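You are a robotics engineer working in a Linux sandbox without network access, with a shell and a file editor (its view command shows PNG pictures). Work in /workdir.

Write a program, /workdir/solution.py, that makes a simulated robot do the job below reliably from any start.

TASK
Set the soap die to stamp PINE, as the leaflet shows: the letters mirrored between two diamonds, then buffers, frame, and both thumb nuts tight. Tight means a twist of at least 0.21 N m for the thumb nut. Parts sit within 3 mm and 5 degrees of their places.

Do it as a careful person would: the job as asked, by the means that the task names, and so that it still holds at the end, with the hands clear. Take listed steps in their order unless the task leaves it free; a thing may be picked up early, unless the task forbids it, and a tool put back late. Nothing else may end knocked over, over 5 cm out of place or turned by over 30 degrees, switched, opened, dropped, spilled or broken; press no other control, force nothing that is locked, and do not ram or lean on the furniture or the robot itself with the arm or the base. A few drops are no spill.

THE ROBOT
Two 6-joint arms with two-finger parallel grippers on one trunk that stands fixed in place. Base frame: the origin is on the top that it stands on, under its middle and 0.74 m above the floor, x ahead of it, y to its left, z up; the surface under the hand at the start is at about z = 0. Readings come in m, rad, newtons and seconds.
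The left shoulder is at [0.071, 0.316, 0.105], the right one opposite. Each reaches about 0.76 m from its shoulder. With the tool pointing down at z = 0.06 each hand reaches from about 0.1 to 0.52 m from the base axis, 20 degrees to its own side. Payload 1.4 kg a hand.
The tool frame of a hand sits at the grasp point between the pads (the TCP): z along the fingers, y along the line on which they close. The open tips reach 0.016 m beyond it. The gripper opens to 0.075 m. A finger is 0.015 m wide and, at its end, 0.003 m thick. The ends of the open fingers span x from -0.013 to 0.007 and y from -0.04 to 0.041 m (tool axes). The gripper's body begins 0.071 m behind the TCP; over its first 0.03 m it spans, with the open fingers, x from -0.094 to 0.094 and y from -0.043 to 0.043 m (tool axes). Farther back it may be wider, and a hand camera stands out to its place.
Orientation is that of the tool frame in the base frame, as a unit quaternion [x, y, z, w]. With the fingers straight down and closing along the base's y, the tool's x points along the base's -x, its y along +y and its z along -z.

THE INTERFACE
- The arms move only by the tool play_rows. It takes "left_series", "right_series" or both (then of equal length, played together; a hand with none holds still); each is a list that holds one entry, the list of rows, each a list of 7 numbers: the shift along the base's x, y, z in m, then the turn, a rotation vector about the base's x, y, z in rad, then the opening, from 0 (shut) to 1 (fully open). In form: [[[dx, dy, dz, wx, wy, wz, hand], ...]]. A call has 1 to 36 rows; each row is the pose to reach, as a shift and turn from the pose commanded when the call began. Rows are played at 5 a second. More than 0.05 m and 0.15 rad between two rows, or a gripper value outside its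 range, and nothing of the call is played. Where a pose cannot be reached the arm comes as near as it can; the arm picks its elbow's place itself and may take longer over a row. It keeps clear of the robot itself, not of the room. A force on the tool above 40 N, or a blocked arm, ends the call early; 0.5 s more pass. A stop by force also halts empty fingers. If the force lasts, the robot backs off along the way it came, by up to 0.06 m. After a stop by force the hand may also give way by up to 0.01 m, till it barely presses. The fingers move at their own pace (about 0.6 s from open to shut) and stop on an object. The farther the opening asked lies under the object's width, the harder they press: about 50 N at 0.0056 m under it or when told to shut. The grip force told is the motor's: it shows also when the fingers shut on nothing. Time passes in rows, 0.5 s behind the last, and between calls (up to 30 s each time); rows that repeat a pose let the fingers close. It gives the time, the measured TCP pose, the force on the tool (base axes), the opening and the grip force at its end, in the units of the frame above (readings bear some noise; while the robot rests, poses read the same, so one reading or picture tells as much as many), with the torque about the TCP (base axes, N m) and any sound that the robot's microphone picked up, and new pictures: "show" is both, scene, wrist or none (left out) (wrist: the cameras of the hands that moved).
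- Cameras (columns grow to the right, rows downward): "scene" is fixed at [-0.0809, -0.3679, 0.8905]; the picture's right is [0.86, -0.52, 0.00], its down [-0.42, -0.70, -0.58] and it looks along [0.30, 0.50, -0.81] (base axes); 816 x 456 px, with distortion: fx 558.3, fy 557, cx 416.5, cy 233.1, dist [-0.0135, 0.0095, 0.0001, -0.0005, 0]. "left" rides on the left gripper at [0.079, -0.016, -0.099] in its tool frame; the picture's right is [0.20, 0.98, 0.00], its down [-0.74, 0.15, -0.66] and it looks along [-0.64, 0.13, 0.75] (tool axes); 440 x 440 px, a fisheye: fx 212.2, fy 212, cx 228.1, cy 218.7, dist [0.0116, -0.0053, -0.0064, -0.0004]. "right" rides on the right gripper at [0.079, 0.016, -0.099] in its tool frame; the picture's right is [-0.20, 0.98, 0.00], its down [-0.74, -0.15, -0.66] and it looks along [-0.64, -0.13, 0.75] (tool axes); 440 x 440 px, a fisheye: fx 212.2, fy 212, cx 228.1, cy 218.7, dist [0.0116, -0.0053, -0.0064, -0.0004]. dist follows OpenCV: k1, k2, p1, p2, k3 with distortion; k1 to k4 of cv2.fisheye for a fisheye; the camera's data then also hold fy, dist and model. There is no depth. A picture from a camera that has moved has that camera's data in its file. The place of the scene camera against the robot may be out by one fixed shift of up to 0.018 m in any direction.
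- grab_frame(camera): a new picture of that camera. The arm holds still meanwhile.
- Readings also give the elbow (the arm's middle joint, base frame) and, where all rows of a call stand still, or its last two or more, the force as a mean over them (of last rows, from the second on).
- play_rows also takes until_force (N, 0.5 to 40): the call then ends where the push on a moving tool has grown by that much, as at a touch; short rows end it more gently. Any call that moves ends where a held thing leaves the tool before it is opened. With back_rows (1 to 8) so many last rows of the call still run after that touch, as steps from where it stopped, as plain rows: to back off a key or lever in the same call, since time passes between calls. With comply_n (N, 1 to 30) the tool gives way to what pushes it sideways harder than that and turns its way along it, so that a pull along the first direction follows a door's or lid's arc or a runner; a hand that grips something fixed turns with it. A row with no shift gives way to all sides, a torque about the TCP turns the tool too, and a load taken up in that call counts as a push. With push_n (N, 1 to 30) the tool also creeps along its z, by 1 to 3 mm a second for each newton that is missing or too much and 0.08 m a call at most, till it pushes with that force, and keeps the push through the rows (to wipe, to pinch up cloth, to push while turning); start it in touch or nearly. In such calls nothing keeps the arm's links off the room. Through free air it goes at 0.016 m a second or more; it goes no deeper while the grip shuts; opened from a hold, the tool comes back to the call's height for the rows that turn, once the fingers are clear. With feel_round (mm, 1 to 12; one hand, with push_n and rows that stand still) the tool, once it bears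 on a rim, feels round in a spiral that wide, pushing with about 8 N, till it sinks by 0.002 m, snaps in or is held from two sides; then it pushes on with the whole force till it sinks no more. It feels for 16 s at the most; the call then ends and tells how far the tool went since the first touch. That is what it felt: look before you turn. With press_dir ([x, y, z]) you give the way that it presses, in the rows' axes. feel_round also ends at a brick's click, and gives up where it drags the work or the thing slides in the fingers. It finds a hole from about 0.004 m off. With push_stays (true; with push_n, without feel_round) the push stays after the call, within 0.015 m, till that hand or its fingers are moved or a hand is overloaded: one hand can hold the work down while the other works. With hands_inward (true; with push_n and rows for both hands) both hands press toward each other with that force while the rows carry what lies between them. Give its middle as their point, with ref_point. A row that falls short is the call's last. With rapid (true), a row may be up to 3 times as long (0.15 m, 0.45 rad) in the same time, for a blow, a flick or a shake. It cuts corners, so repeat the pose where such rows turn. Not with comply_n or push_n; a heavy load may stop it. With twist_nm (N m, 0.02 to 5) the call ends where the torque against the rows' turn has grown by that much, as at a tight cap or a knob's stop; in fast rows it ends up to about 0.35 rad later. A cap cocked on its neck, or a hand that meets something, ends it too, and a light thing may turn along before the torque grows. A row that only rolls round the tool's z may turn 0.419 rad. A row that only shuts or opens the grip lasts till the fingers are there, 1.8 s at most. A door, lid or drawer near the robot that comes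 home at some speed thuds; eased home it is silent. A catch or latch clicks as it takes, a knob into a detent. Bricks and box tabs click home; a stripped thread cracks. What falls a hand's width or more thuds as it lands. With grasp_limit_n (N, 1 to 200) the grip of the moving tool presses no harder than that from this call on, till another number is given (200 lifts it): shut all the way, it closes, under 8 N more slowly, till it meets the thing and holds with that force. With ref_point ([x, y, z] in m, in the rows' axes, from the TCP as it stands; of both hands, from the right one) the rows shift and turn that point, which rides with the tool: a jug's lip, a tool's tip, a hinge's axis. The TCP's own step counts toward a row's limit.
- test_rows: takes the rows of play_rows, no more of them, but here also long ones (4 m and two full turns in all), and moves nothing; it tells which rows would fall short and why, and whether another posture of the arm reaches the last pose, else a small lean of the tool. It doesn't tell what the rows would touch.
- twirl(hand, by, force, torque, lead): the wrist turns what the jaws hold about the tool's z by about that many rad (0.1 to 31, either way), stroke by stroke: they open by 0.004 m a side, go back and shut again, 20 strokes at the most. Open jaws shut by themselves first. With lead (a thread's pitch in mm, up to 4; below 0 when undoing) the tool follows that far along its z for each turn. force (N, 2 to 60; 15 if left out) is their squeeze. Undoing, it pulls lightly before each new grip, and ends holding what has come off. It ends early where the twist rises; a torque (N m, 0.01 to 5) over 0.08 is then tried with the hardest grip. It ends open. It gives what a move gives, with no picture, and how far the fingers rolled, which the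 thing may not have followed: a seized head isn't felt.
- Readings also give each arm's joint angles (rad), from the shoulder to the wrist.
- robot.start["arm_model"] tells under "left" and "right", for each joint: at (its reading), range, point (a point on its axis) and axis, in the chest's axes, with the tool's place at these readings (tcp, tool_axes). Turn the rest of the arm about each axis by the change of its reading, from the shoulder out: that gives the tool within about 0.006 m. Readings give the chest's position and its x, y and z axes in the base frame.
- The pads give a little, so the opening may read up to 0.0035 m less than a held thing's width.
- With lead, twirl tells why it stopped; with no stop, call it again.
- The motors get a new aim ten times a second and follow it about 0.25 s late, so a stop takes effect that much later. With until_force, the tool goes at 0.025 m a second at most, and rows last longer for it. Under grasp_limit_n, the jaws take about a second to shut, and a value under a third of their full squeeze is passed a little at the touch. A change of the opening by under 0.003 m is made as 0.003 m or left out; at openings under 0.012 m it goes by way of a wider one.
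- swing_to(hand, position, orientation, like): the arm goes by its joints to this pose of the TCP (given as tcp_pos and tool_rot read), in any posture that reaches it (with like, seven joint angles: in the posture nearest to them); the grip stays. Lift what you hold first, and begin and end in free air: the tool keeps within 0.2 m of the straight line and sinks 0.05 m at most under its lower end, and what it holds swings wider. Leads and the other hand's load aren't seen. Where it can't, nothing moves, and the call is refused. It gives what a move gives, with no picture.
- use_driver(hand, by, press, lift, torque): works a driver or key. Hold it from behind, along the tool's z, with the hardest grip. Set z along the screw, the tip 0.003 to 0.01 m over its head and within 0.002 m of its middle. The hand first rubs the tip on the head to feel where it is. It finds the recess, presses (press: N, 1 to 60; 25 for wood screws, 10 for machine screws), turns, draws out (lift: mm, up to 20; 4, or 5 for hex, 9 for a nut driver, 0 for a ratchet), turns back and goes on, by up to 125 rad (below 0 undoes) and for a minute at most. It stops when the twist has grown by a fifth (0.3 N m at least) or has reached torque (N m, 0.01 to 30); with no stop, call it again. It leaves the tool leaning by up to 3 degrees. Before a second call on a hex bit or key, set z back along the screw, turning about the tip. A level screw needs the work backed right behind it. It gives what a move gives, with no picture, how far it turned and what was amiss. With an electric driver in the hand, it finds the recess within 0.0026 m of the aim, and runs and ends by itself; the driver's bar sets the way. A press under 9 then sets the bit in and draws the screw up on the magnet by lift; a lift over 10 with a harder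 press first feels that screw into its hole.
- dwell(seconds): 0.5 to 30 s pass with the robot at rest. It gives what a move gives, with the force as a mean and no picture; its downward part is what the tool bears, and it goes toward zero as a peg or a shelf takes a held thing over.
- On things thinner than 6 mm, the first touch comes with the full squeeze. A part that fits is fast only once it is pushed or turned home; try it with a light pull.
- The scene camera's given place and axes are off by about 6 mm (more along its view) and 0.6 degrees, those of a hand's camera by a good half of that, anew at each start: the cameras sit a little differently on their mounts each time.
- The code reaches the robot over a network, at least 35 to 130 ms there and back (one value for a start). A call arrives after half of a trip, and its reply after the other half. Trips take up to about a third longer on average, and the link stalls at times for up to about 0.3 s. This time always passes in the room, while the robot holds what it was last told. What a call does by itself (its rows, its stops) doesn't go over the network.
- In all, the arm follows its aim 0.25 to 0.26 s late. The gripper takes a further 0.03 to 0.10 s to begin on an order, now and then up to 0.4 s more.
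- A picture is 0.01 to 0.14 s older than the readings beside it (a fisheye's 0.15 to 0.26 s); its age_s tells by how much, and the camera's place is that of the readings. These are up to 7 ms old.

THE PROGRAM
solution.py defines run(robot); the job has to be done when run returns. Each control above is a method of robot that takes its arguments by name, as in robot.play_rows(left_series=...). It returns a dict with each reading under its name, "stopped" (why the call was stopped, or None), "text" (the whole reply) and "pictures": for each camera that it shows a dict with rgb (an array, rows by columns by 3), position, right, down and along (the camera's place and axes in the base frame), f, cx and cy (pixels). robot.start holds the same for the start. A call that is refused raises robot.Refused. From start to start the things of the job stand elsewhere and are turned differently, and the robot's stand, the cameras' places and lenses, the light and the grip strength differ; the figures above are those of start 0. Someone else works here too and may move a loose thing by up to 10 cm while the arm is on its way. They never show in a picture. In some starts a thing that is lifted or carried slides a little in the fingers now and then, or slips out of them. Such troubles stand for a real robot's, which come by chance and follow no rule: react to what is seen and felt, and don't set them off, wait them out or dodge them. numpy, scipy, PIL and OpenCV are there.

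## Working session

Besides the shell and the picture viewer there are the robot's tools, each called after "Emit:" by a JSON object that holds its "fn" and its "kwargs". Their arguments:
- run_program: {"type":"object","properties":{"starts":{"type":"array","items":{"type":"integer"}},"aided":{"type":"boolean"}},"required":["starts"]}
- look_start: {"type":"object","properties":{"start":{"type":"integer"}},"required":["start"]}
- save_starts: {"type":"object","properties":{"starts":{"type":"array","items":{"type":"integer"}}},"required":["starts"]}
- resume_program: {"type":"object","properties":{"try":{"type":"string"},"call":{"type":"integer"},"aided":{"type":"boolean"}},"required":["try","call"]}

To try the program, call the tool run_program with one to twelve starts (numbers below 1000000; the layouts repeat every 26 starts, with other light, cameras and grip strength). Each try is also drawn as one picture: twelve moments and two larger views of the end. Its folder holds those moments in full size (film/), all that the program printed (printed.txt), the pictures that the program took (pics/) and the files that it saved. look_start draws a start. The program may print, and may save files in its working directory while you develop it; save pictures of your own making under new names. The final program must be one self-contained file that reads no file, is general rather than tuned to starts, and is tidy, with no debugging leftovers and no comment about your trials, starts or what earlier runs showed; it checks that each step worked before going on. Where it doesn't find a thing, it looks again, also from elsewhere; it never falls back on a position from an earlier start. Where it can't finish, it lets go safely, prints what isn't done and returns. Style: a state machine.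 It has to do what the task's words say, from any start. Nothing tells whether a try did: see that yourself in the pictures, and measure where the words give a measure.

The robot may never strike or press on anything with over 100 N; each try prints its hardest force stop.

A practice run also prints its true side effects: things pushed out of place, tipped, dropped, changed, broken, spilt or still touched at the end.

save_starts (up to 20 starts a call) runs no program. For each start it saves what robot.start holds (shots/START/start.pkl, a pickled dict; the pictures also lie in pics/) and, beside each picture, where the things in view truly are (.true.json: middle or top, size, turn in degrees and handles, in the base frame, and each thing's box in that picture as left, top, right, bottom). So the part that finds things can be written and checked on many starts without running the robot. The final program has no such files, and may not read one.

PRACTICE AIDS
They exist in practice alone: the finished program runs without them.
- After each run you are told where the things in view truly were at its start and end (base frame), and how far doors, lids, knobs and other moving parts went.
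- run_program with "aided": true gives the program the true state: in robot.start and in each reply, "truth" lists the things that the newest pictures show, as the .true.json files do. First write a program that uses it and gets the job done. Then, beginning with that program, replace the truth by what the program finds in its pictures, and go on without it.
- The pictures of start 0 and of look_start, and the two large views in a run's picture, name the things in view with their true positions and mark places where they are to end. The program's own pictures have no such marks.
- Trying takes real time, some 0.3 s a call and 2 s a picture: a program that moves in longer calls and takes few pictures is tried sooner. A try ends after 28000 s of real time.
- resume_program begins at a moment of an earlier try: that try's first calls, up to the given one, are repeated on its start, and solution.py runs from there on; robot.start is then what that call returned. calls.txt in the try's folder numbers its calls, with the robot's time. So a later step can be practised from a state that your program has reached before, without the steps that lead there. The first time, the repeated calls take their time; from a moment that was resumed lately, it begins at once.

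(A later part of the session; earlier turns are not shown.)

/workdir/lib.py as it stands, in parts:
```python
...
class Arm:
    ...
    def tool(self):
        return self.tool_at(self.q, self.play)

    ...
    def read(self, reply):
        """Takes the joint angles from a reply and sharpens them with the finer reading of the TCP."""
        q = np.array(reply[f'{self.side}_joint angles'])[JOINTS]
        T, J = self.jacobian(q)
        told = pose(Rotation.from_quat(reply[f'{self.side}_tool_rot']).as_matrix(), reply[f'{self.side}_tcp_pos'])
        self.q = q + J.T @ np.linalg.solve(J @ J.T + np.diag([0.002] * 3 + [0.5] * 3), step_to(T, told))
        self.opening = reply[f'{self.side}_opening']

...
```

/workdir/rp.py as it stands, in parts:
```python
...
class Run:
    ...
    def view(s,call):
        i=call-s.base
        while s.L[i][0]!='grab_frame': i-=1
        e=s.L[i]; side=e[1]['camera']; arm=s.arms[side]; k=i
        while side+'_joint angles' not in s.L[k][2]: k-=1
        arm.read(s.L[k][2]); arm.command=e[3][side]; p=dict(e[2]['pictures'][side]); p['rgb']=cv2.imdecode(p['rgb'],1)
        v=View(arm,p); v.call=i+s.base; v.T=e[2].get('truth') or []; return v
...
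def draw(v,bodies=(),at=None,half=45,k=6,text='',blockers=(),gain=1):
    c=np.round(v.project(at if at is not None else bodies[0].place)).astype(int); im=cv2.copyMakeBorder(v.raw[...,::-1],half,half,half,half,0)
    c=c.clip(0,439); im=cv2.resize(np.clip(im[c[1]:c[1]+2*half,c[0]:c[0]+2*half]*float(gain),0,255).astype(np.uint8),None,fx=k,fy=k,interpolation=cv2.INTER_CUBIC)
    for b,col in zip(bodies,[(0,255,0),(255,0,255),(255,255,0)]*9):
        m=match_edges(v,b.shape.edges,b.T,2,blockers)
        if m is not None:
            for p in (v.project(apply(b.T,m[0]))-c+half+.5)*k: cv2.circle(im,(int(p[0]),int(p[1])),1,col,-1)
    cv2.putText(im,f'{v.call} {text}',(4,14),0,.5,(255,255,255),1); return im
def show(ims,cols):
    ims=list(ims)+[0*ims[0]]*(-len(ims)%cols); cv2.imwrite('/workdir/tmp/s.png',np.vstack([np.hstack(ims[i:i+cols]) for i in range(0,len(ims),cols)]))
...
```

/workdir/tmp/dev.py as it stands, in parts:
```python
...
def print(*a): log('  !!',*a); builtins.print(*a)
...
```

Emit:
{"fn": "run_program", "kwargs": {"starts": [57,65,66,76,77,74,52,55], "aided": true}}

```text
start 57: the program ran to its end; ended at 1693 s after 1094 calls; force stops 0; side effects: none; picture: runs/027_start57/film.png
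truly, at the start (base frame, m): letter n type block middle [0.196, 0.653, 0.019], turned -122.0 degrees; diamond type block middle [0.164, 0.607, 0.019], turned -127.0 degrees; letter p type block middle [0.132, 0.561, 0.019], turned 53.0 degrees; letter e type block middle [0.215, 0.571, 0.019], turned -129.0 degrees; letter i type block middle [0.183, 0.525, 0.019], turned -124.0 degrees; diamond type block middle [0.234, 0.49, 0.019], turned -121.0 degrees; die frame middle [0.447, -0.058, 0.017], turned -86.0 degrees; rubber buffer middle [0.228, 0.002, 0.014], turned -74.0 degrees; rubber buffer middle [0.243, -0.052, 0.014], turned -74.0 degrees; thumb nut middle [0.259, -0.106, 0.016], turned -74.0 degrees; thumb nut middle [0.266, -0.182, 0.016], turned 110.0 degrees; frame rest middle [0.447, -0.058, 0.007], turned -86.0 degrees; herb soap bar middle [0.65, -0.27, 0.018], turned -82.0 degrees; soap die leaflet middle [0.621, 0.112, 0.133], turned -93.0 degrees; peg board middle [0.251, -0.079, 0.008], turned -74.0 degrees; letter h type block middle [0.266, 0.536, 0.019], turned -128.0 degrees
truly, at the end (base frame, m): letter n type block middle [0.32, 0.263, 0.026], turned -90.0 degrees; diamond type block middle [0.32, 0.185, 0.026], turned -90.0 degrees; letter p type block middle [0.32, 0.211, 0.026], turned -90.0 degrees; letter e type block middle [0.32, 0.289, 0.026], turned -90.0 degrees; letter i type block middle [0.32, 0.237, 0.026], turned -90.0 degrees; diamond type block middle [0.32, 0.315, 0.026], turned -90.0 degrees; die frame middle [0.32, 0.251, 0.035], turned -90.0 degrees; thumb nut middle [0.32, 0.35, 0.046], turned 4.0 degrees; thumb nut middle [0.32, 0.15, 0.046], turned 162.0 degrees; letter h type block middle [0.266, 0.536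, 0.019], turned -128.0 degrees; type tray middle [0.215, 0.571, 0.006], turned -125.0 degrees; letter t type block middle [0.298, 0.582, 0.019], turned 56.0 degrees; letter l type block middle [0.247, 0.617, 0.019], turned -123.0 degrees; peg board middle [0.246, -0.076, 0.008], turned -73.0 degrees; frame rest middle [0.446, -0.058, 0.007], turned -86.0 degrees; herb soap bar middle [0.65, -0.27, 0.018], turned -82.0 degrees
N in pocket 3: the part has slipped out
E in pocket 2: the part has slipped out
E in pocket 2: the part does not go in
right buffer: the part has slipped out
left thumb nut: the part has slipped out
The die is set, and both thumb nuts are tight.

start 65: the program ran to its end; ended at 3728 s after 2484 calls; force stops 3, the hardest at 43 N; side effects: die nut0 is still touched; picture: runs/027_start65/film.png
truly, at the start (base frame, m): letter n type block middle [0.157, 0.58, 0.019], turned -86.0 degrees; diamond type block middle [0.159, 0.524, 0.019], turned -91.0 degrees; letter p type block middle [0.16, 0.468, 0.019], turned 89.0 degrees; letter e type block middle [0.221, 0.525, 0.019], turned -93.0 degrees; letter i type block middle [0.222, 0.469, 0.019], turned -88.0 degrees; diamond type block middle [0.284, 0.471, 0.019], turned -85.0 degrees; die frame middle [0.501, 0.013, 0.017], turned -58.0 degrees; rubber buffer middle [0.231, 0.103, 0.014], turned -89.0 degrees; rubber buffer middle [0.232, 0.047, 0.014], turned -89.0 degrees; thumb nut middle [0.232, -0.009, 0.016], turned -89.0 degrees; thumb nut middle [0.215, -0.069, 0.016], turned -17.0 degrees; soap die leaflet middle [0.585, 0.372, 0.133], turned -96.0 degrees; letter h type block middle [0.283, 0.527, 0.019], turned -92.0 degrees; herb soap bar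 middle [0.65, -0.27, 0.018], turned -82.0 degrees; type tray middle [0.221, 0.525, 0.006], turned -89.0 degrees; frame rest middle [0.501, 0.013, 0.007], turned -58.0 degrees
truly, at the end (base frame, m): letter n type block middle [0.32, 0.263, 0.026], turned -90.0 degrees; diamond type block middle [0.32, 0.185, 0.026], turned -90.0 degrees; letter p type block middle [0.32, 0.211, 0.026], turned -90.0 degrees; letter e type block middle [0.32, 0.289, 0.026], turned -90.0 degrees; letter i type block middle [0.32, 0.237, 0.026], turned -90.0 degrees; diamond type block middle [0.32, 0.315, 0.026], turned -90.0 degrees; die frame middle [0.321, 0.25, 0.035], turned -90.0 degrees; thumb nut middle [0.321, 0.15, 0.046], turned -120.0 degrees; thumb nut middle [0.32, 0.35, 0.046], turned 128.0 degrees; peg board middle [0.231, 0.019, 0.008], turned -90.0 degrees; frame rest middle [0.5, 0.013, 0.007], turned -58.0 degrees; soap die leaflet middle [0.585, 0.372, 0.133], turned -96.0 degrees; letter h type block middle [0.283, 0.527, 0.019], turned -92.0 degrees; type tray middle [0.221, 0.525, 0.006], turned -89.0 degrees; letter t type block middle [0.281, 0.583, 0.019], turned 92.0 degrees; herb soap bar middle [0.65, -0.27, 0.018], turned -82.0 degrees
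P in pocket 5: the part has slipped out
N in pocket 3: the part has slipped out
left buffer: the part has slipped out
frame: the part is not where it was
left thumb nut: the part has slipped out
left thumb nut: the part is not where it was
right thumb nut: the nut does not get tight
right thumb nut: stopped in row 3 (left hand): the held thing left the tool; the commanded pose is now the measured one
right thumb nut: the nut is not between the fingers
right thumb nut: stopped in row 3 (left hand): the force on the tool passed its limit at 43 N (the readings are from after the stop); the commanded pose is now the measured one
right thumb nut: the nut is not between the fingers
right thumb nut: stopped in row 3 (left hand): the force on the tool passed its limit at 40 N (the readings are from after the stop); the commanded pose is now the measured one
right thumb nut: the nut is not between the fingers
right thumb nut: stopped in row 2 (left hand): the force on the tool passed its limit at 40 N (the readings are from after the stop); the commanded pose is now the measured one
right thumb nut: the nut does not get tight
CRASH

start 66: the program ran to its end; ended at 683 s after 461 calls; force stops 0; side effects: none; picture: runs/027_start66/film.png
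truly, at the start (base frame, m): letter n type block middle [0.119, 0.074, 0.019], turned -25.0 degrees; diamond type block middle [0.168, 0.047, 0.019], turned -30.0 degrees; letter p type block middle [0.218, 0.021, 0.019], turned 150.0 degrees; letter e type block middle [0.198, 0.102, 0.019], turned -32.0 degrees; letter i type block middle [0.247, 0.076, 0.019], turned -27.0 degrees; diamond type block middle [0.276, 0.13, 0.019], turned -24.0 degrees; die frame middle [0.636, -0.33, 0.017], turned -51.0 degrees; rubber buffer middle [0.37, -0.349, 0.014], turned 46.0 degrees; rubber buffer middle [0.421, -0.354, 0.014], turned -58.0 degrees; thumb nut middle [0.491, -0.382, 0.016], turned -12.0 degrees; thumb nut middle [0.546, -0.393, 0.016], turned -12.0 degrees; peg board middle [0.463, -0.376, 0.008], turned -12.0 degrees; letter h type block middle [0.227, 0.157, 0.019], turned -31.0 degrees; letter t type block middle [0.177, 0.183, 0.019], turned 153.0 degrees; frame rest middle [0.636, -0.33, 0.007], turned -51.0 degrees; tall cup middle [0.226, 0.509, 0.048], turned -45.0 degrees
truly, at the end (base frame, m): letter n type block middle [0.359, -0.119, 0.026], turned 135.0 degrees; diamond type block middle [0.321, -0.081, 0.026], turned -45.0 degrees; letter p type block middle [0.395, -0.154, 0.026], turned -45.0 degrees; letter e type block middle [0.341, -0.1, 0.026], turned -45.0 degrees; letter i type block middle [0.377, -0.137, 0.026], turned -45.0 degrees; diamond type block middle [0.414, -0.173, 0.026], turned -45.0 degrees; die frame middle [0.636, -0.33, 0.017], turned -51.0 degrees; rubber buffer middle [0.297, -0.057, 0.026], turned 127.0 degrees; rubber buffer middle [0.402, -0.262, 0.01], turned -150.0 degrees; thumb nut middle [0.491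, -0.382, 0.016], turned -12.0 degrees; thumb nut middle [0.546, -0.393, 0.016], turned -12.0 degrees; tall cup middle [0.226, 0.509, 0.048], turned -45.0 degrees; peg board middle [0.463, -0.376, 0.008], turned -12.0 degrees; letter t type block middle [0.177, 0.183, 0.019], turned 153.0 degrees; frame rest middle [0.636, -0.33, 0.007], turned -51.0 degrees; soap die leaflet middle [0.624, -0.003, 0.133], turned -62.0 degrees
N in pocket 3: stopped in row 15 (right hand): the held thing left the tool; the commanded pose is now the measured one
N in pocket 3: stopped in row 7 (right hand): the held thing left the tool; the commanded pose is now the measured one
diamond in pocket 1: the part has slipped out
left buffer: the part has slipped out
right buffer: right hand out of reach, approached as far as the arm can
right buffer: there is no place to put the part down
right buffer: there is no place to put the part down
right buffer: there is no place to put the part down
right buffer: there is no place to put the part down
right buffer: there is no place to put the part down
right buffer: there is no place to put the part down
right buffer: there is no place to put the part down
right buffer: there is no place to put the part down
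right buffer: there is no place to put the part down
right buffer: there is no place to put the part down
right buffer: there is no place to put the part down
right buffer: there is no place to put the part down
right buffer: there is no place to put the part down
right buffer: there is no place to put the part down
Not done: right buffer, frame, left thumb nut, right thumb nut, tightening the left thumb nut, tightening the right thumb nut.

start 76: the program ran to its end; ended at 2035 s after 1257 calls; force stops 1, the hardest at 40 N; side effects: none; picture: runs/027_start76/film.png
truly, at the start (base frame, m): letter n type block middle [0.19, 0.476, 0.019], turned -67.0 degrees; diamond type block middle [0.209, 0.423, 0.019], turned -72.0 degrees; letter p type block middle [0.228, 0.371, 0.019], turned 108.0 degrees; letter e type block middle [0.267, 0.445, 0.019], turned -74.0 degrees; letter i type block middle [0.287, 0.392, 0.019], turned -69.0 degrees; diamond type block middle [0.345, 0.413, 0.019], turned -66.0 degrees; die frame middle [0.372, -0.195, 0.017], turned -101.0 degrees; rubber buffer middle [0.26, -0.063, 0.014], turned -90.0 degrees; rubber buffer middle [0.26, -0.119, 0.014], turned -90.0 degrees; thumb nut middle [0.245, -0.211, 0.016], turned 71.0 degrees; thumb nut middle [0.182, -0.157, 0.008], turned 77.0 degrees; frame rest middle [0.372, -0.195, 0.007], turned -101.0 degrees; letter l type block middle [0.248, 0.497, 0.019], turned -68.0 degrees; letter t type block middle [0.306, 0.519, 0.019], turned 111.0 degrees; type tray middle [0.267, 0.445, 0.006], turned -70.0 degrees; letter h type block middle [0.326, 0.466, 0.019], turned -73.0 degrees
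truly, at the end (base frame, m): letter n type block middle [0.32, 0.163, 0.026], turned -90.0 degrees; diamond type block middle [0.32, 0.085, 0.026], turned -90.0 degrees; letter p type block middle [0.32, 0.111, 0.026], turned -90.0 degrees; letter e type block middle [0.32, 0.189, 0.026], turned -90.0 degrees; letter i type block middle [0.32, 0.137, 0.026], turned -90.0 degrees; diamond type block middle [0.32, 0.215, 0.026], turned -90.0 degrees; die frame middle [0.32, 0.149, 0.035], turned -90.0 degrees; thumb nut middle [0.32, 0.25, 0.046], turned 34.0 degrees; type tray middle [0.267, 0.445, 0.006], turned -70.0 degrees; letter l type block middle [0.248, 0.497, 0.019], turned -68.0 degrees; letter h type block middle [0.326, 0.466, 0.019], turned -73.0 degrees; letter t type block middle [0.306, 0.519, 0.019], turned 111.0 degrees; frame rest middle [0.37, -0.194, 0.007], turned -102.0 degrees; peg board middle [0.26, -0.148, 0.008], turned -90.0 degrees; herb soap bar middle [0.65, -0.37, 0.018], turned -82.0 degrees
diamond in pocket 1: stopped in row 16 (left hand): the held thing left the tool; the commanded pose is now the measured one
diamond in pocket 6: stopped in row 6 (left hand): the held thing left the tool; the commanded pose is now the measured one
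diamond in pocket 6: the part has slipped out
diamond in pocket 6: stopped in row 4 (left hand): the force on the tool passed its limit at 40 N (the readings are from after the stop); the commanded pose is now the measured one
diamond in pocket 6: right hand out of reach, approached as far as the arm can
right buffer: the part has slipped out
right thumb nut: the part has slipped out
The die is set, and both thumb nuts are tight.

start 77: the program ran to its end; ended at 2491 s after 1629 calls; force stops 0; side effects: none; picture: runs/027_start77/film.png
truly, at the start (base frame, m): letter n type block middle [0.207, 0.103, 0.019], turned -121.0 degrees; diamond type block middle [0.176, 0.057, 0.019], turned -126.0 degrees; letter p type block middle [0.145, 0.01, 0.019], turned 54.0 degrees; letter e type block middle [0.228, 0.022, 0.019], turned -128.0 degrees; letter i type block middle [0.197, -0.024, 0.019], turned -123.0 degrees; diamond type block middle [0.248, -0.059, 0.019], turned -120.0 degrees; die frame middle [0.435, -0.559, 0.017], turned -89.0 degrees; rubber buffer middle [0.221, -0.432, 0.014], turned -121.0 degrees; rubber buffer middle [0.192, -0.48, 0.014], turned -121.0 degrees; thumb nut middle [0.163, -0.528, 0.016], turned -121.0 degrees; thumb nut middle [0.134, -0.576, 0.016], turned -121.0 degrees; soap die leaflet middle [0.571, -0.165, 0.133], turned -92.0 degrees; tall cup middle [0.67, 0.3, 0.048], turned -90.0 degrees; letter l type block middle [0.259, 0.069, 0.019], turned -122.0 degrees; frame rest middle [0.435, -0.559, 0.007], turned -89.0 degrees; letter t type block middle [0.31, 0.035, 0.019], turned 57.0 degrees
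truly, at the end (base frame, m): letter n type block middle [0.32, -0.237, 0.026], turned -90.0 degrees; diamond type block middle [0.32, -0.315, 0.026], turned -90.0 degrees; letter p type block middle [0.32, -0.289, 0.026], turned -90.0 degrees; letter e type block middle [0.32, -0.211, 0.026], turned -90.0 degrees; letter i type block middle [0.32, -0.263, 0.026], turned -90.0 degrees; diamond type block middle [0.32, -0.185, 0.026], turned 90.0 degrees; die frame middle [0.321, -0.25, 0.035], turned -90.0 degrees; thumb nut middle [0.342, 0.204, 0.008], turned 160.0 degrees; thumb nut middle [0.32, -0.15, 0.052], turned 173.0 degrees; peg board middle [0.177, -0.504, 0.008], turned -121.0 degrees; frame rest middle [0.435, -0.559, 0.007], turned -89.0 degrees; letter l type block middle [0.262, 0.072, 0.019], turned -122.0 degrees; letter t type block middle [0.314, 0.037, 0.019], turned 57.0 degrees; type tray middle [0.233, 0.027, 0.006], turned -124.0 degrees; soap die leaflet middle [0.571, -0.165, 0.133], turned -92.0 degrees; letter h type block middle [0.286, -0.013, 0.019], turned -127.0 degrees
N in pocket 3: stopped in row 7 (right hand): the held thing left the tool; the commanded pose is now the measured one
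N in pocket 3: stopped in row 7 (right hand): the held thing left the tool; the commanded pose is now the measured one
diamond in pocket 1: the part has slipped out
diamond in pocket 1: stopped in row 16 (right hand): the held thing left the tool; the commanded pose is now the measured one
diamond in pocket 6: the part has slipped out
diamond in pocket 6: the part is not where it was
diamond in pocket 6: the part is not where it was
left buffer: the part has slipped out
left thumb nut: the part has slipped out
left thumb nut: the fingers do not get round the part
left thumb nut: the fingers do not get round the part
left thumb nut: the fingers do not get round the part
left thumb nut: the fingers do not get round the part
left thumb nut: the fingers have missed the part
left thumb nut: there is no way to take the part
right thumb nut: there is no way to take the part
right thumb nut: the fingers do not get round the part
right thumb nut: the part is not to be had in a good grip
right thumb nut: the part is not to be had in a good grip
right thumb nut: the part is not to be had in a good grip
right thumb nut: the part is not to be had in a good grip
right thumb nut: the part is not to be had in a good grip
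right thumb nut: the part is not to be had in a good grip
right thumb nut: the part is not to be had in a good grip
right thumb nut: the part is not to be had in a good grip
right thumb nut: the part is not to be had in a good grip
right thumb nut: the part is not where it was
Not done: right thumb nut, tightening the left thumb nut, tightening the right thumb nut.

start 74: the program ran to its end; ended at 1912 s after 1232 calls; force stops 0; side effects: none; picture: runs/027_start74/film.png
truly, at the start (base frame, m): letter n type block middle [0.142, -0.004, 0.019], turned -54.0 degrees; diamond type block middle [0.173, -0.052, 0.019], turned -59.0 degrees; letter p type block middle [0.203, -0.099, 0.019], turned 121.0 degrees; letter e type block middle [0.225, -0.018, 0.019], turned -61.0 degrees; letter i type block middle [0.255, -0.065, 0.019], turned -56.0 degrees; diamond type block middle [0.307, -0.031, 0.019], turned -53.0 degrees; die frame middle [0.432, -0.567, 0.017], turned -101.0 degrees; rubber buffer middle [0.173, -0.478, 0.014], turned -66.0 degrees; rubber buffer middle [0.196, -0.529, 0.014], turned -66.0 degrees; thumb nut middle [0.218, -0.58, 0.016], turned -66.0 degrees; thumb nut middle [0.235, -0.644, 0.016], turned -49.0 degrees; soap die leaflet middle [0.607, -0.259, 0.133], turned -89.0 degrees; tall cup middle [0.67, 0.3, 0.048], turned -90.0 degrees; letter t type block middle [0.247, 0.063, 0.019], turned 124.0 degrees; frame rest middle [0.432, -0.567, 0.007], turned -101.0 degrees; letter h type block middle [0.277, 0.016, 0.019], turned -60.0 degrees
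truly, at the end (base frame, m): letter n type block middle [0.32, -0.237, 0.026], turned -90.0 degrees; diamond type block middle [0.32, -0.315, 0.026], turned -90.0 degrees; letter p type block middle [0.32, -0.289, 0.026], turned -90.0 degrees; letter e type block middle [0.32, -0.211, 0.026], turned -90.0 degrees; letter i type block middle [0.32, -0.263, 0.026], turned 90.0 degrees; diamond type block middle [0.32, -0.185, 0.026], turned -90.0 degrees; die frame middle [0.32, -0.25, 0.035], turned -90.0 degrees; thumb nut middle [0.32, -0.35, 0.046], turned -121.0 degrees; thumb nut middle [0.32, -0.15, 0.046], turned 76.0 degrees; peg board middle [0.206, -0.555, 0.008], turned -66.0 degrees; frame rest middle [0.432, -0.567, 0.007], turned -101.0 degrees; letter t type block middle [0.247, 0.063, 0.019], turned 124.0 degrees; soap die leaflet middle [0.607, -0.259, 0.133], turned -89.0 degrees; letter l type block middle [0.195, 0.029, 0.019], turned -55.0 degrees; type tray middle [0.225, -0.018, 0.006], turned -57.0 degrees; letter h type block middle [0.277, 0.016, 0.019], turned -60.0 degrees
I in pocket 4: the part has slipped out
E in pocket 2: the part has slipped out
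left buffer: the part has slipped out
left thumb nut: the part has slipped out
The die is set, and both thumb nuts are tight.

start 52: the program ran to its end; ended at 2081 s after 1199 calls; force stops 0; side effects: none; picture: runs/027_start52/film.png
truly, at the start (base frame, m): letter n type block middle [0.224, 0.458, 0.019], turned -64.0 degrees; diamond type block middle [0.246, 0.406, 0.019], turned -69.0 degrees; letter p type block middle [0.268, 0.355, 0.019], turned 111.0 degrees; letter e type block middle [0.303, 0.431, 0.019], turned -71.0 degrees; letter i type block middle [0.325, 0.379, 0.019], turned -66.0 degrees; diamond type block middle [0.382, 0.404, 0.019], turned -63.0 degrees; die frame middle [0.366, -0.193, 0.017], turned -81.0 degrees; rubber buffer middle [0.256, -0.008, 0.011], turned 4.0 degrees; rubber buffer middle [0.227, -0.092, 0.014], turned -123.0 degrees; thumb nut middle [0.196, -0.139, 0.016], turned -123.0 degrees; thumb nut middle [0.166, -0.186, 0.016], turned -123.0 degrees; letter l type block middle [0.281, 0.482, 0.019], turned -65.0 degrees; frame rest middle [0.366, -0.193, 0.007], turned -81.0 degrees; letter t type block middle [0.338, 0.507, 0.019], turned 114.0 degrees; type tray middle [0.303, 0.431, 0.006], turned -67.0 degrees; letter h type block middle [0.36, 0.455, 0.019], turned -70.0 degrees
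truly, at the end (base frame, m): letter n type block middle [0.32, 0.163, 0.026], turned -90.0 degrees; diamond type block middle [0.32, 0.085, 0.026], turned 90.0 degrees; letter p type block middle [0.32, 0.111, 0.026], turned -90.0 degrees; letter e type block middle [0.32, 0.189, 0.026], turned -90.0 degrees; letter i type block middle [0.32, 0.137, 0.026], turned -90.0 degrees; diamond type block middle [0.32, 0.215, 0.026], turned 90.0 degrees; die frame middle [0.321, 0.149, 0.035], turned -90.0 degrees; thumb nut middle [0.32, 0.25, 0.052], turned -26.0 degrees; thumb nut middle [0.273, -0.163, 0.008], turned -39.0 degrees; letter l type block middle [0.281, 0.482, 0.019], turned -65.0 degrees; type tray middle [0.303, 0.431, 0.006], turned -67.0 degrees; letter h type block middle [0.36, 0.455, 0.019], turned -70.0 degrees; letter t type block middle [0.338, 0.507, 0.019], turned 114.0 degrees; frame rest middle [0.365, -0.201, 0.007], turned -79.0 degrees; peg board middle [0.211, -0.115, 0.008], turned -123.0 degrees; herb soap bar middle [0.65, -0.37, 0.018], turned -82.0 degrees
diamond in pocket 1: the part has slipped out
diamond in pocket 6: the part has slipped out
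diamond in pocket 6: stopped in row 6 (left hand): the held thing left the tool; the commanded pose is now the measured one
right buffer: the part has slipped out
right thumb nut: the part has slipped out
right thumb nut: the part is not to be had in a good grip
right thumb nut: stopped in row 8 (right hand): the held thing left the tool; the commanded pose is now the measured one
right thumb nut: the part is not to be had in a good grip
right thumb nut: the part is not to be had in a good grip
right thumb nut: the part is not to be had in a good grip
right thumb nut: the part is not to be had in a good grip
right thumb nut: the part is not to be had in a good grip
right thumb nut: the part is not to be had in a good grip
right thumb nut: the part is not to be had in a good grip
right thumb nut: the part is not to be had in a good grip
right thumb nut: the part is not to be had in a good grip
Not done: right thumb nut, tightening the left thumb nut, tightening the right thumb nut.

start 55: the program ran to its end; ended at 3902 s after 2854 calls; force stops 0; side effects: none; picture: runs/027_start55/film.png
truly, at the start (base frame, m): letter n type block middle [0.28, 0.147, 0.019], turned -91.0 degrees; diamond type block middle [0.275, 0.091, 0.019], turned -96.0 degrees; letter p type block middle [0.271, 0.036, 0.019], turned 84.0 degrees; letter e type block middle [0.337, 0.087, 0.019], turned -98.0 degrees; letter i type block middle [0.333, 0.031, 0.019], turned -93.0 degrees; diamond type block middle [0.395, 0.026, 0.019], turned -90.0 degrees; die frame middle [0.375, -0.605, 0.017], turned -74.0 degrees; rubber buffer middle [0.231, -0.451, 0.014], turned -87.0 degrees; rubber buffer middle [0.234, -0.507, 0.014], turned -87.0 degrees;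 thumb nut middle [0.237, -0.563, 0.016], turned -87.0 degrees; thumb nut middle [0.24, -0.619, 0.016], turned -87.0 degrees; peg board middle [0.236, -0.535, 0.008], turned -87.0 degrees; letter t type block middle [0.403, 0.138, 0.019], turned 87.0 degrees; letter l type block middle [0.341, 0.143, 0.019], turned -92.0 degrees; letter h type block middle [0.399, 0.082, 0.019], turned -97.0 degrees; type tray middle [0.337, 0.087, 0.006], turned -94.0 degrees
truly, at the end (base frame, m): letter n type block middle [0.32, -0.237, 0.026], turned -90.0 degrees; diamond type block middle [0.32, -0.315, 0.026], turned -90.0 degrees; letter p type block middle [0.32, -0.289, 0.026], turned -90.0 degrees; letter e type block middle [0.32, -0.211, 0.026], turned -90.0 degrees; letter i type block middle [0.32, -0.263, 0.026], turned -90.0 degrees; diamond type block middle [0.32, -0.185, 0.026], turned -90.0 degrees; die frame middle [0.321, -0.25, 0.035], turned -90.0 degrees; rubber buffer middle [0.32, -0.15, 0.026], turned 11.0 degrees; thumb nut middle [0.32, -0.35, 0.046], turned -148.0 degrees; thumb nut middle [0.32, -0.15, 0.052], turned -139.0 degrees; peg board middle [0.236, -0.535, 0.008], turned -87.0 degrees; frame rest middle [0.374, -0.605, 0.007], turned -75.0 degrees; letter l type block middle [0.339, 0.14, 0.019], turned -92.0 degrees; letter t type block middle [0.401, 0.135, 0.019], turned 87.0 degrees; type tray middle [0.334, 0.083, 0.006], turned -94.0 degrees; soap die leaflet middle [0.604, -0.361, 0.133], turned -80.0 degrees
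I in pocket 4: the part has slipped out
E in pocket 2: the part has slipped out
E in pocket 2: the fingers do not get round the part
right buffer: the part has slipped out
left thumb nut: the part has slipped out
left thumb nut: there is no way to take the part
right thumb nut: the part is not where it was
right thumb nut: the part is not on its seat
right thumb nut: the part is not to be seen
right thumb nut: the part is not to be seen
right thumb nut: the part is not to be seen
right thumb nut: the part is not to be seen
Not done: right thumb nut, tightening the left thumb nut, tightening the right thumb nut.
```

```bash
cd /workdir; grep -E "tighten|run_down|reach_nut|check_nut|!!|Error|File" runs/027_start65/log.txt | tail -42 | cut -c1-200
```

```text
  !! P in pocket 5: the part has slipped out
  !! N in pocket 3: the part has slipped out
  !! left buffer: the part has slipped out
  !! frame: the part is not where it was
  !! left thumb nut: the part has slipped out
  !! left thumb nut: the part is not where it was
653 1002s left thum reach_nut left -105..105 r 0.264
813 1255s left thum run_down max 0.23 [0.09, 0.06, 0.05, 0.23]
829 1276s left thum tighten turns 5.8 [.04, .05, .0, .02, .01, .23, .26, .31, .35, .41, .39]
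830 1276s left thum check_nut 0.82/80 off 0.1 -0.2 -0.7 0.1 -0.4 0.1 [([320, 350, 46], 127.0, 0)]
848 1288s right thu reach_nut left -105..105 r 0.301
  !! right thumb nut: the nut does not get tight
1188 1822s right thu run_down FAILED 0.94/147 off -0.3 -0.0 -0.0 0.0 0.0 0.1
1208 1836s right thu reach_nut left -105..105 r 0.301
  !! right thumb nut: stopped in row 3 (left hand): the held thing left the tool; the commanded pose is now the measured one
1400 2141s right thu run_down FAILED 0.94/147 off -0.1 0.8 -0.0 0.0 -0.0 0.2
1420 2155s right thu reach_nut left -105..105 r 0.301
  !! right thumb nut: the nut is not between the fingers
1491 2267s right thu run_down FAILED 0.93/147 off -0.6 -0.3 -0.0 0.0 -0.0 -0.1
1511 2281s right thu reach_nut left -105..105 r 0.301
  !! right thumb nut: stopped in row 3 (left hand): the force on the tool passed its limit at 43 N (the readings are from after the stop); the commanded pose is now the measured one
1567 2368s right thu run_down FAILED 0.94/147 off -0.5 -0.5 -0.0 0.0 0.0 -0.0
1587 2382s right thu reach_nut left -105..105 r 0.301
  !! right thumb nut: the nut is not between the fingers
1726 2603s right thu run_down FAILED 0.93/147 off -0.6 -0.2 -0.0 0.0 0.0 0.1
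1746 2616s right thu reach_nut left -105..105 r 0.301
  !! right thumb nut: stopped in row 3 (left hand): the force on the tool passed its limit at 40 N (the readings are from after the stop); the commanded pose is now the measured one
1889 2842s right thu run_down FAILED 0.93/148 off -0.2 -1.0 -0.0 0.0 0.0 -0.0
1909 2855s right thu reach_nut left -105..105 r 0.301
  !! right thumb nut: the nut is not between the fingers
2099 3158s right thu run_down FAILED 0.94/147 off -0.2 -0.1 -0.0 0.0 0.0 0.1
2119 3172s right thu reach_nut left -105..105 r 0.301
  !! right thumb nut: stopped in row 2 (left hand): the force on the tool passed its limit at 40 N (the readings are from after the stop); the commanded pose is now the measured one
2124 3178s right thu run_down FAILED 0.93/148 off -0.3 -1.0 0.0 0.0 0.0 -0.0
2144 3191s right thu reach_nut left -105..105 r 0.301
  !! right thumb nut: the nut does not get tight
  File "solution.py", line 2331, in drive
  File "solution.py", line 2359, in after
ValueError: max() iterable argument is empty
```

```bash
cd /workdir && for s in 57 76 74; do echo == $s; grep -E "tighten|run_down|reach_nut" runs/027_start$s/log.txt | cut -c1-190; done
```

```text
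== 57
689 1070s left thum reach_nut left -105..105 r 0.265
849 1337s left thum run_down max 0.27 [0.08, 0.05, 0.06, 0.27]
865 1359s left thum tighten turns 5.8 [.03, .03, .02, .03, .01, .26, .35, .38, .34, .42, .39]
884 1372s right thu reach_nut left -105..105 r 0.300
1044 1639s right thu run_down max 0.33 [0.05, 0.01, 0.08, 0.33]
1060 1661s right thu tighten turns 5.8 [.03, -.01, .02, .01, .03, .21, .23, .21, .3, .37, .35]
1079 1672s left thum reach_nut left -105..105 r 0.265
1092 1689s left thum tighten turns .0 [.0, .03, .02, .04, .03, .26, .48, .41]
== 76
853 1413s left thum reach_nut left -105..105 r 0.266
1014 1681s left thum run_down max 0.53 [0.09, 0.07, 0.14, 0.53]
1027 1700s left thum tighten turns 5.8 [.06, .02, .02, .03, .06, .25, .4, .41]
1046 1714s right thu reach_nut left -105..105 r 0.361
1206 1980s right thu run_down max 0.31 [0.12, 0.08, 0.09, 0.31]
1221 2001s right thu tighten turns 5.8 [.07, .02, .03, .02, .04, .22, .29, .34, .38, .38]
1240 2012s left thum reach_nut left -105..105 r 0.266
1255 2031s left thum tighten turns .0 [.04, .01, .01, .02, .04, .1, .21, .31, .4, .39]
== 74
808 1266s left thum reach_nut right -105..105 r 0.301
969 1531s left thum run_down max 0.73 [0.08, 0.09, 0.18, 0.73]
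982 1550s left thum tighten turns 5.8 [.02, .03, .03, .02, .0, .28, .45, .51]
1001 1562s right thu reach_nut right -105..105 r 0.265
1177 1852s right thu run_down max 0.23 [0.07, 0.02, 0.23]
1196 1876s right thu tighten turns 6.4 [-.04, .0, .06, .06, .0, .15, .22, .22, .26, .3, .39, .3, .4, .4]
1215 1887s left thum reach_nut right -105..105 r 0.301
1230 1906s left thum tighten turns .0 [.03, .07, -.01, .02, .03, .25, .31, .33, .38, .37]
```

```bash
cd /workdir && cat tmp/g7.py; cat > tmp/g8.py <<'EOF'
import sys
from rp import *
r=Run(sys.argv[1]); a,b,side=int(sys.argv[2]),int(sys.argv[3]),sys.argv[4]; arm=r.arms[side]
line=''
for i in range(a,b):
    name,k,rep,ex=r.L[i-r.base]
    if side+'_joint angles' not in rep: continue
    arm.read(rep)
    if rep[side+'_opening']>.04 or 'grasp_limit_n' in k:
        if line: print(line)
        line=''
        if 'grasp_limit_n' in k: line=f"{i} z{arm.tool[2,3]*1e3:.1f} xy{arm.tool[:2,3]*1e3} o{rep[side+'_opening']*1e3:.1f} F{rep[side+'_grasp_force']:.0f}:"
    else: line+=' %.0f'%(rep[side+'_wrist_torque'][2]*100)
EOF
./py tmp/g8.py 027_start65 848 1190 left
```

```text
from rp import *
import sys
r=Run(sys.argv[1]); a,b=int(sys.argv[2]),int(sys.argv[3]); side=sys.argv[4]; arm=r.arms[side]; last=None
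for c in range(a,b):
    e=r.L[c]; rep=e[2]
    if side+'_joint angles' not in rep: continue
    arm.read(rep); T=arm.tool
    ts=[t for t in rep.get('truth') or [] if 'nut' in t['name']]
    t=min(ts,key=lambda t:np.linalg.norm(np.array(t['centre'])-T[:3,3])) if ts else None
    s=(round(arm.q[5]/DEG/20),t and t['centre'][2],t and t['yaw'])
    if s!=last: print(c,e[3]['tag'][:7],'j6 %.0f'%(arm.q[5]/DEG),(T[:3,3]*1e3).round(1),'op',rep[side+'_opening'],'F',rep[side+'_ft_force'],rep[side+'_wrist_torque'][2],t and (t['centre'],t['tilt'],t['yaw']),(rep.get('stopped') or '')[:30])
    last=s
851 z61.0 xy[321.3 147.4] o28.6 F56: 1 7 7 4 8 3 10 1 1 8 6 -1 6 1
868 z60.3 xy[321.2 147.3] o28.6 F56: 2 3 5 3 3 2 5 2 5 4 8 6 5 4
885 z60.8 xy[321.3 146.1] o28.8 F56: 2 0 8 1 0 4 0 3 4 3 4 3 1 5
902 z60.9 xy[321.3 146.9] o28.8 F56: 6 2 5 6 1 4 3 -1 7 7 4 6 4 2
919 z60.7 xy[321.3 147.7] o28.8 F56: 6 5 8 8 6 4 6 5 8 5 2 8 3 5
936 z60.9 xy[321.4 147. ] o28.8 F56: 2 3 3 4 4 2 5 4 5 4 3 9 6 1
953 z60.6 xy[321.4 147.1] o28.8 F56: 5 8 3 4 4 1 5 4 6 10 5 6 6 2
970 z60.9 xy[320.7 147.2] o28.8 F56: 6 6 3 2 4 3 5 3 6 7 8 8 7 7
987 z61.1 xy[320.7 147.1] o28.6 F55: 3 4 6 2 8 7 6 4 6 4 5 0 5 3
1004 z60.5 xy[320.8 147.4] o28.6 F56: 4 4 6 5 3 1 4 3 6 3 7 4 3 6
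1021 z61.6 xy[321.4 147.1] o28.1 F56: 8 4 1 2 6 4 3 6 7 7 7 5 1 2
1038 z60.1 xy[320.9 147.3] o28.3 F56: 4 5 9 8 5 6 6 7 4 5 7 8 5 6
1055 z61.3 xy[321.1 147. ] o28.1 F56: 3 5 5 4 7 3 6 -2 3 1 1 2 8 4
1072 z60.5 xy[321.2 147.6] o28.3 F56: 8 0 3 9 3 4 6 3 4 2 7 1 3 6
1089 z61.3 xy[321.1 147.2] o28.1 F56: 5 7 5 5 0 4 6 4 7 9 3 2 9 4
1106 z61.3 xy[321.3 146.9] o28.1 F56: 2 5 3 1 4 2 2 7 5 11 7 6 3 6
1123 z60.5 xy[321.5 147.2] o28.3 F56: 4 -2 5 4 1 4 2 5 5 8 4 4 4 5
1140 z61.2 xy[321.4 147.9] o28.1 F56: 5 5 4 2 3 6 5 4 3 5 5 6 8 5
1157 z60.6 xy[321.1 148. ] o28.1 F56: 5 5 6 4 3 2 6 0 4 -2 6 5 7 2
1174 z61.5 xy[321.5 147.9] o28.1 F56: 3 7 4 4 5 4 3 4 2 5 6 2 2 4
```

```bash
cd /workdir && grep -n "" runs/027_start65/log.txt | sed -n '/right thu plan/,/left thum reach_nut/p' | cut -c1-190 | head -30; cat > tmp/g9.py <<'EOF'
import sys
from rp import *
r=Run(sys.argv[1]); a,b=int(sys.argv[2]),int(sys.argv[3]); near=np.array(eval(sys.argv[4])); last=None
for c in range(a,min(b,len(r.L))):
    e=r.L[c]; ts=[t for t in e[2].get('truth') or [] if 'nut' in t['name'] and np.linalg.norm(np.array(t['centre'])-near)<.05]
    s=ts and (ts[0]['centre'],ts[0]['tilt'],ts[0]['yaw'])
    if s and s!=last and (e[0]=='grab_frame' or s[:2]!=last[:2]): print(c,e[0][:4],e[3]['tag'],s); last=s
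EOF
./py tmp/g9.py 027_start65 600 2500 "(.32,.15,.05)" | head -60
```

```text
187:592 932s right thu plan left final cost 0.8 lean -0 x 0 [314,-44,1]->[321,149,45] tilt 2->0 j6 -50 1
188:597 944s right thu reach -0.9 0.6 -0.2 0.2 0.2 -0.1 0.70/90 moved 0.3 -2.3 0.1 -0.1 0.1 0.3
189:600 948s right thu grasp held 0.5 0.0 -0.1 0.0 -0.3 0.0 0.63/90 open 0.0288 F 55.8
190:     held 601 0.4 -0.0 -0.2 0.1 -1.1 0.0 0.75/57 | slid 0.6 -0.1 -0.6 0.1 -2.2 0.0 0.77/57  tz 6 tilt 180
191:     held 603 0.5 -0.1 -0.1 0.0 -0.9 0.0 0.56/57 | slid -0.0 -0.0 0.2 0.0 -2.9 0.0 0.57/57  tz 6 tilt 179
192:     held 605 0.5 -0.1 -0.1 0.0 -0.9 0.0 0.62/57 | slid -0.0 0.0 0.3 0.0 -2.5 0.0 0.65/57  tz 6 tilt 179
193:605 956s right thu aim miss 0.1 0.1 20.6 0.4 -0.0 0.2
194:   dab 2.6 6.4 7.7 0.1 0.1 0.0 rim 14 Fz -1.5
195:   felt -5.8
196:     held 611 1.9 -0.9 -2.4 0.0 -22.5 -0.0 0.42/54 | slid 1.9 -0.9 -2.4 0.0 -22.5 -0.0 0.57/58 ADOPTED tz 4 tilt 179
197:   dab 6.8 -3.8 8.7 -1.0 -1.7 -0.0 rim 14 Fz 0.8
198:634 989s right thu start_thread 
199:635 989s right thu check 0.79/76 off 0.4 0.3 -7.4 0.1 -0.7 0.1 [([320, 150, 46], 99.0, 180)]
200:653 1002s left thum reach_nut left -105..105 r 0.264Traceback (most recent call last):
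  File "/workdir/tmp/g9.py", line 7, in <module>
    if s and s!=last and (e[0]=='grab_frame' or s[:2]!=last[:2]): print(c,e[0][:4],e[3]['tag'],s); last=s
                                                       ~~~~^^^^
TypeError: 'NoneType' object is not subscriptable
```

```bash
cd /workdir && grep -vE "held|dab|felt" runs/027_start52/log.txt | sed -n '/DROP right thumb/,$p' | cut -c1-170 | head -44
```

```text
DROP right thumb nut [309,-322,66]
  !! right thumb nut: the part has slipped out
704 1142s right thu carry FAILED 0.63/90 off -0.4 0.4 -0.0 -0.0 -0.1 0.7
705 1146s right thu recover 
708 1149s right thu search ['[413,-330,12]']
714 1156s right thu examine thumb nut [414,-331,9] lean 179 0.74/206 True [([414, -331, 8], -12.0, 180)]
716 1156s right thu plan right RELAY cost 20.6 lean -150 x -7 [414,-331,9]->[260,-180,20] tilt 179->115 j6 53 -17
721 1179s right thu reach -0.2 0.1 -0.4 0.2 0.1 0.2 0.84/92 moved -0.8 0.2 -0.1 0.8 -1.4 0.1
731 1198s right thu lay_down [([262, -179, 17], 122.0, 118)]
737 1206s right thu examine thumb nut [278,-166,8] lean 179 0.61/206 True [([262, -179, 17], 122.0, 118)]
739 1206s right thu plan right RELAY cost 26.7 lean -150 x -7 [278,-166,8]->[260,-180,20] tilt 179->115 j6 -40 -17
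744 1226s right thu reach -0.8 -0.4 -0.7 0.3 -0.3 0.1 0.78/94 moved -0.6 -0.3 -0.8 -0.4 0.3 -0.4
754 1243s right thu lay_down [([266, -168, 8], 81.0, 180)]
757 1246s right thu search ['[266,-168,10]']
763 1253s right thu examine thumb nut [266,-168,9] lean 177 0.64/206 True [([266, -168, 8], 81.0, 180)]
765 1253s right thu plan right RELAY cost 38.7 lean -150 x -7 [266,-168,9]->[260,-180,20] tilt 177->115 j6 -61 -17
770 1277s right thu reach -0.9 0.5 -1.1 0.1 0.3 -0.0 0.71/91 moved -0.4 0.2 -1.3 0.1 -2.6 0.3
780 1294s right thu lay_down [([276, -171, 8], -11.0, 180)]
783 1297s right thu search ['[276,-171,11]']
789 1304s right thu examine thumb nut [277,-171,8] lean 179 0.69/205 True [([276, -171, 8], -11.0, 180)]
791 1304s right thu plan right RELAY cost 62.6 lean -150 x -7 [277,-171,8]->[260,-180,20] tilt 179->115 j6 42 -17
796 1327s right thu reach 0.1 -0.4 -0.8 0.1 0.4 -0.1 0.76/93 moved -1.6 0.4 -0.0 1.6 -1.5 0.4
806 1346s right thu lay_down [([262, -179, 17], 93.0, 114)]
809 1348s right thu search ['[272,-168,11]']
815 1356s right thu examine thumb nut [273,-168,9] lean 177 0.65/206 True [([262, -179, 17], 93.0, 114)]
817 1356s right thu plan right RELAY cost 110.8 lean -150 x -7 [273,-168,9]->[260,-180,20] tilt 177->115 j6 -58 -17
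822 1377s right thu reach -0.3 0.2 -0.9 0.2 -0.0 0.0 0.71/93 moved -0.7 -0.3 -1.4 0.2 -1.7 0.0
832 1394s right thu lay_down [([273, -169, 8], 17.0, 180)]
835 1396s right thu search ['[272,-170,10]']
841 1404s right thu examine thumb nut [273,-170,9] lean 179 0.70/206 True [([273, -169, 8], 17.0, 180)]
843 1404s right thu plan right RELAY cost 206.6 lean -150 x -7 [273,-170,9]->[260,-180,20] tilt 179->115 j6 28 -17
848 1426s right thu reach -0.4 -0.7 -0.8 -0.3 0.1 -0.1 0.80/92 moved -1.1 0.3 -0.3 1.9 0.6 0.2
858 1443s right thu lay_down [([261, -180, 17], 101.0, 115)]
861 1446s right thu search ['[272,-172,11]']
867 1453s right thu examine thumb nut [275,-170,7] lean 178 0.67/206 True [([261, -180, 17], 101.0, 115)]
869 1453s right thu plan right RELAY cost 398.4 lean -150 x -7 [275,-170,7]->[260,-180,20] tilt 178->115 j6 29 -17
877 1480s right thu reach 0.2 -0.3 0.1 -0.2 -0.0 -0.1 0.84/91 moved -1.8 0.0 -0.1 2.1 1.9 0.4
887 1497s right thu lay_down [([274, -174, 8], 64.0, 180)]
890 1500s right thu search ['[274,-174,11]']
896 1507s right thu examine thumb nut [275,-174,9] lean 179 0.65/208 True [([274, -174, 8], 64.0, 180)]
898 1507s right thu plan right RELAY cost 782.7 lean -150 x -7 [275,-174,9]->[260,-180,20] tilt 179->115 j6 -50 -17
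904 1529s right thu reach -0.3 -0.2 -0.7 0.0 -0.0 0.3 0.70/92 moved -0.3 -0.8 -0.7 0.5 -0.4 0.3
914 1546s right thu lay_down [([275, -171, 8], -24.0, 180)]
917 1549s right thu search ['[273,-172,10]']
```

```bash
cd /workdir && grep -vE "held|dab|felt" runs/027_start77/log.txt | sed -n '/DROP left thumb/,$p' | cut -c1-170 | head -60
```

```text
DROP left thumb nut [181,-115,64]
  !! left thumb nut: the part has slipped out
687 1009s left thum carry FAILED 0.65/90 off 0.2 0.2 0.1 -0.0 0.0 -0.3
688 1013s left thum recover 
691 1017s left thum search ['[133,-576,16]', '[171,-80,11]']
697 1024s left thum examine thumb nut [170,-77,9] lean 177 0.60/207 True [([180, -118, 62], 77.0, 28)]
704 1037s left thum plan right RELAY cost 22.2 lean -158 x -5 [170,-77,9]->[320,180,20] tilt 177->115 j6 15 30
  !! left thumb nut: the fingers do not get round the part
712 1063s left thum reach FAILED 0.72/98 off -0.6 0.3 -0.8 1.0 -0.1 -0.1
713 1066s left thum recover 
716 1068s left thum search ['[133,-576,16]', '[171,-79,10]']
722 1076s left thum examine thumb nut [171,-77,8] lean 177 0.65/206 True [([180, -118, 62], 77.0, 28)]
724 1076s left thum plan right RELAY cost 22.1 lean -158 x -5 [171,-77,8]->[320,180,20] tilt 177->115 j6 -3 30
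  !! left thumb nut: the fingers do not get round the part
732 1095s left thum reach FAILED 0.55/98 off -0.6 0.3 -0.6 1.1 0.3 0.2
733 1098s left thum recover 
736 1100s left thum search ['[133,-576,16]', '[171,-78,10]']
742 1107s left thum examine thumb nut [171,-77,8] lean 178 0.70/206 True [([180, -118, 62], 77.0, 28)]
745 1120s left thum plan left RELAY cost 23.6 lean -150 x -8 [171,-77,8]->[320,180,20] tilt 178->115 j6 114 29
  !! left thumb nut: the fingers do not get round the part
753 1135s left thum reach FAILED 0.88/89 off -0.3 0.1 -0.1 -1.0 -0.5 0.4
754 1137s left thum recover 
758 1147s left thum search ['[133,-576,16]', '[172,-78,9]']
764 1154s left thum examine thumb nut [170,-78,10] lean 178 0.61/205 True [([180, -118, 62], 77.0, 28)]
766 1154s left thum plan right RELAY cost 22.8 lean -158 x -6 [170,-78,10]->[320,180,20] tilt 178->115 j6 -17 30
  !! left thumb nut: the fingers do not get round the part
774 1172s left thum reach FAILED 0.55/94 off 0.4 -0.1 -0.7 1.1 -0.9 0.2
775 1175s left thum recover 
778 1177s left thum search ['[133,-576,16]', '[171,-79,10]']
784 1185s left thum examine thumb nut [170,-77,10] lean 178 0.66/206 True [([180, -118, 62], 77.0, 28)]
786 1185s left thum plan right RELAY cost 23.6 lean -142 x -10 [170,-77,10]->[140,-100,20] tilt 178->115 j6 -105 -28
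791 1200s left thum reach 0.5 -0.1 1.6 -0.1 -0.5 -0.4 0.85/91 moved -2.1 1.9 -0.4 1.2 0.9 -0.1
  !! left thumb nut: the fingers have missed the part
793 1202s left thum grasp FAILED 0.80/93 off -0.4 -0.7 -0.2 -1.5 1.0 0.0
795 1206s left thum recover 
798 1212s left thum search ['[133,-576,16]', '[182,-73,11]']
804 1220s left thum examine thumb nut [181,-72,10] lean 179 0.65/175 True [([180, -76, 8], -46.0, 180)]
  !! left thumb nut: there is no way to take the part
804 1220s left thum plan FAILED 0.26/188 off -0.7 1.8 2.6 -1.5 -1.6 -4.8
804 1220s left thum recover 
811 1240s left thum examine thumb nut [132,-576,15] lean 0 0.77/180 True [([134, -576, 16], -121.0, 0)]
813 1240s left thum plan right final cost 0.0 lean -0 x 0 [132,-576,15]->[321,-148,45] tilt 0->0 j6 6 -26
818 1248s left thum reach 1.0 -0.2 -0.2 0.1 0.1 0.1 0.81/90 moved -1.0 0.0 0.2 -0.2 0.1 -0.0
826 1260s left thum aim miss 2.2 1.1 19.2 0.5 -0.3 -0.3
861 1301s left thum start_thread 
862 1301s left thum check 0.77/92 off -0.1 -0.2 2.2 -0.4 0.6 0.0 [([320, -150, 52], 173.0, 0)]
890 1334s right thu search ['[181,-58,15]']
897 1345s right thu examine thumb nut [180,-72,11] lean 178 0.65/179 True [([180, -76, 8], -46.0, 180)]
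  !! right thumb nut: there is no way to take the part
900 1358s right thu plan FAILED 0.22/158 off -1.1 0.5 1.6 8.0 7.1 6.3
900 1358s right thu recover 
903 1370s right thu search ['[182,-73,10]']
909 1377s right thu examine thumb nut [181,-71,8] lean 179 0.73/206 True [([180, -76, 8], -46.0, 180)]
915 1377s right thu plan right RELAY cost 21.9 lean -158 x -5 [181,-71,8]->[320,200,20] tilt 179->115 j6 7 31
  !! right thumb nut: the fingers do not get round the part
923 1409s right thu reach FAILED 0.62/96 off -0.1 0.4 -0.4 -0.7 -0.2 0.1
924 1411s right thu recover 
927 1413s right thu search ['[181,-72,10]']
933 1421s right thu examine thumb nut [181,-71,9] lean 179 0.67/206 True [([180, -76, 8], -46.0, 180)]
936 1434s right thu plan left RELAY cost 21.4 lean -158 x -5 [181,-71,9]->[320,200,20] tilt 179->115 j6 -44 25
```

```bash
cd /workdir && cat tmp/tr.py; ./py tmp/tr.py 027_start77 705 713 right nut; cat > tmp/v1.py <<'EOF'
import sys
from rp import *
r=Run(sys.argv[1]); at=np.array(eval(sys.argv[2])); half=int(sys.argv[3])
show([draw(r.view(int(c)),at=at,half=half,k=max(1,200//half)) for c in sys.argv[4:]],4)
EOF
./py tmp/v1.py 027_start77 "(.171,-.077,.008)" 100 706 708 790 792
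```

```text
import sys
from rp import *
r=(upgraded if sys.argv[1]<"024" else Run)(sys.argv[1]); a,b=int(sys.argv[2]),int(sys.argv[3]); side=sys.argv[4]; key=sys.argv[5]
arm=r.arms[side]; ref=None
for c in range(a,b+1):
    e=r.L[c-r.base]; rep=e[2]
    if side+'_joint angles' in rep: arm.read(rep)
    nxt=r.L[c+1-r.base][3] if c+1-r.base<len(r.L) else e[3]
    arm.command=nxt[side]
    T=arm.tool; ref=T if ref is None else ref
    ts=[t for t in rep.get('truth') or [] if key in t['name']]
    t=min(ts,key=lambda t:np.linalg.norm(np.array(t['centre'])-T[:3,3])) if ts else None
    print(c,e[3]['tag'][:7],e[0][:5],'tool',(T[:3,3]*1e3).round(1),'cmd-act',S(step_to(arm.chain(arm.q)[0],arm.chain(arm.command)[0]))[:16],'op',rep.get(side+'_opening'),'F',rep.get(side+'_ft_force'),(np.array(t['centre'])*1e3).round().astype(int) if t else '',t and t['tilt'],t and t['yaw'])
705 reach play_ tool [179.2 -66.5  83.3] cmd-act 0.6 1.7 0.1 0.2  op 0.0499 F [-1.3, -2.6, -0.3]  None None
706 reach grab_ tool [179.2 -66.5  83.3] cmd-act 0.6 1.7 0.1 0.2  op None F None  None None
707 reach play_ tool [174.5 -74.1  38.9] cmd-act 0.7 0.8 0.7 0.1  op 0.0499 F [-0.2, -0.2, -1.1]  None None
708 reach grab_ tool [174.5 -74.1  38.9] cmd-act 0.7 0.8 0.7 0.1  op None F None  None None
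709 reach play_ tool [173.2 -73.8  23.5] cmd-act 1.2 0.4 -4.3 -0. op 0.0499 F [2.3, 1.8, 2.9]  None None
710 reach play_ tool [173.3 -74.   23.4] cmd-act 0.9 -0.1 -5.1 -0 op 0.0499 F [-0.2, -0.8, 2.6]  None None
711 reach play_ tool [173.4 -74.1  23.3] cmd-act 0.7 -0.5 -5.8 -0 op 0.0499 F [1.2, 0.6, 2.6]  None None
712 reach play_ tool [173.4 -74.2  23.3] cmd-act 0.5 -1.0 -6.7 -0 op 0.0499 F [1.6, 2.1, 4.2]  None None
713 recover play_ tool [176.6 -70.1  83. ] cmd-act 0.1 -0.6 -0.1 -0 op 0.0499 F [1.5, -0.1, 0.3]  None None
```

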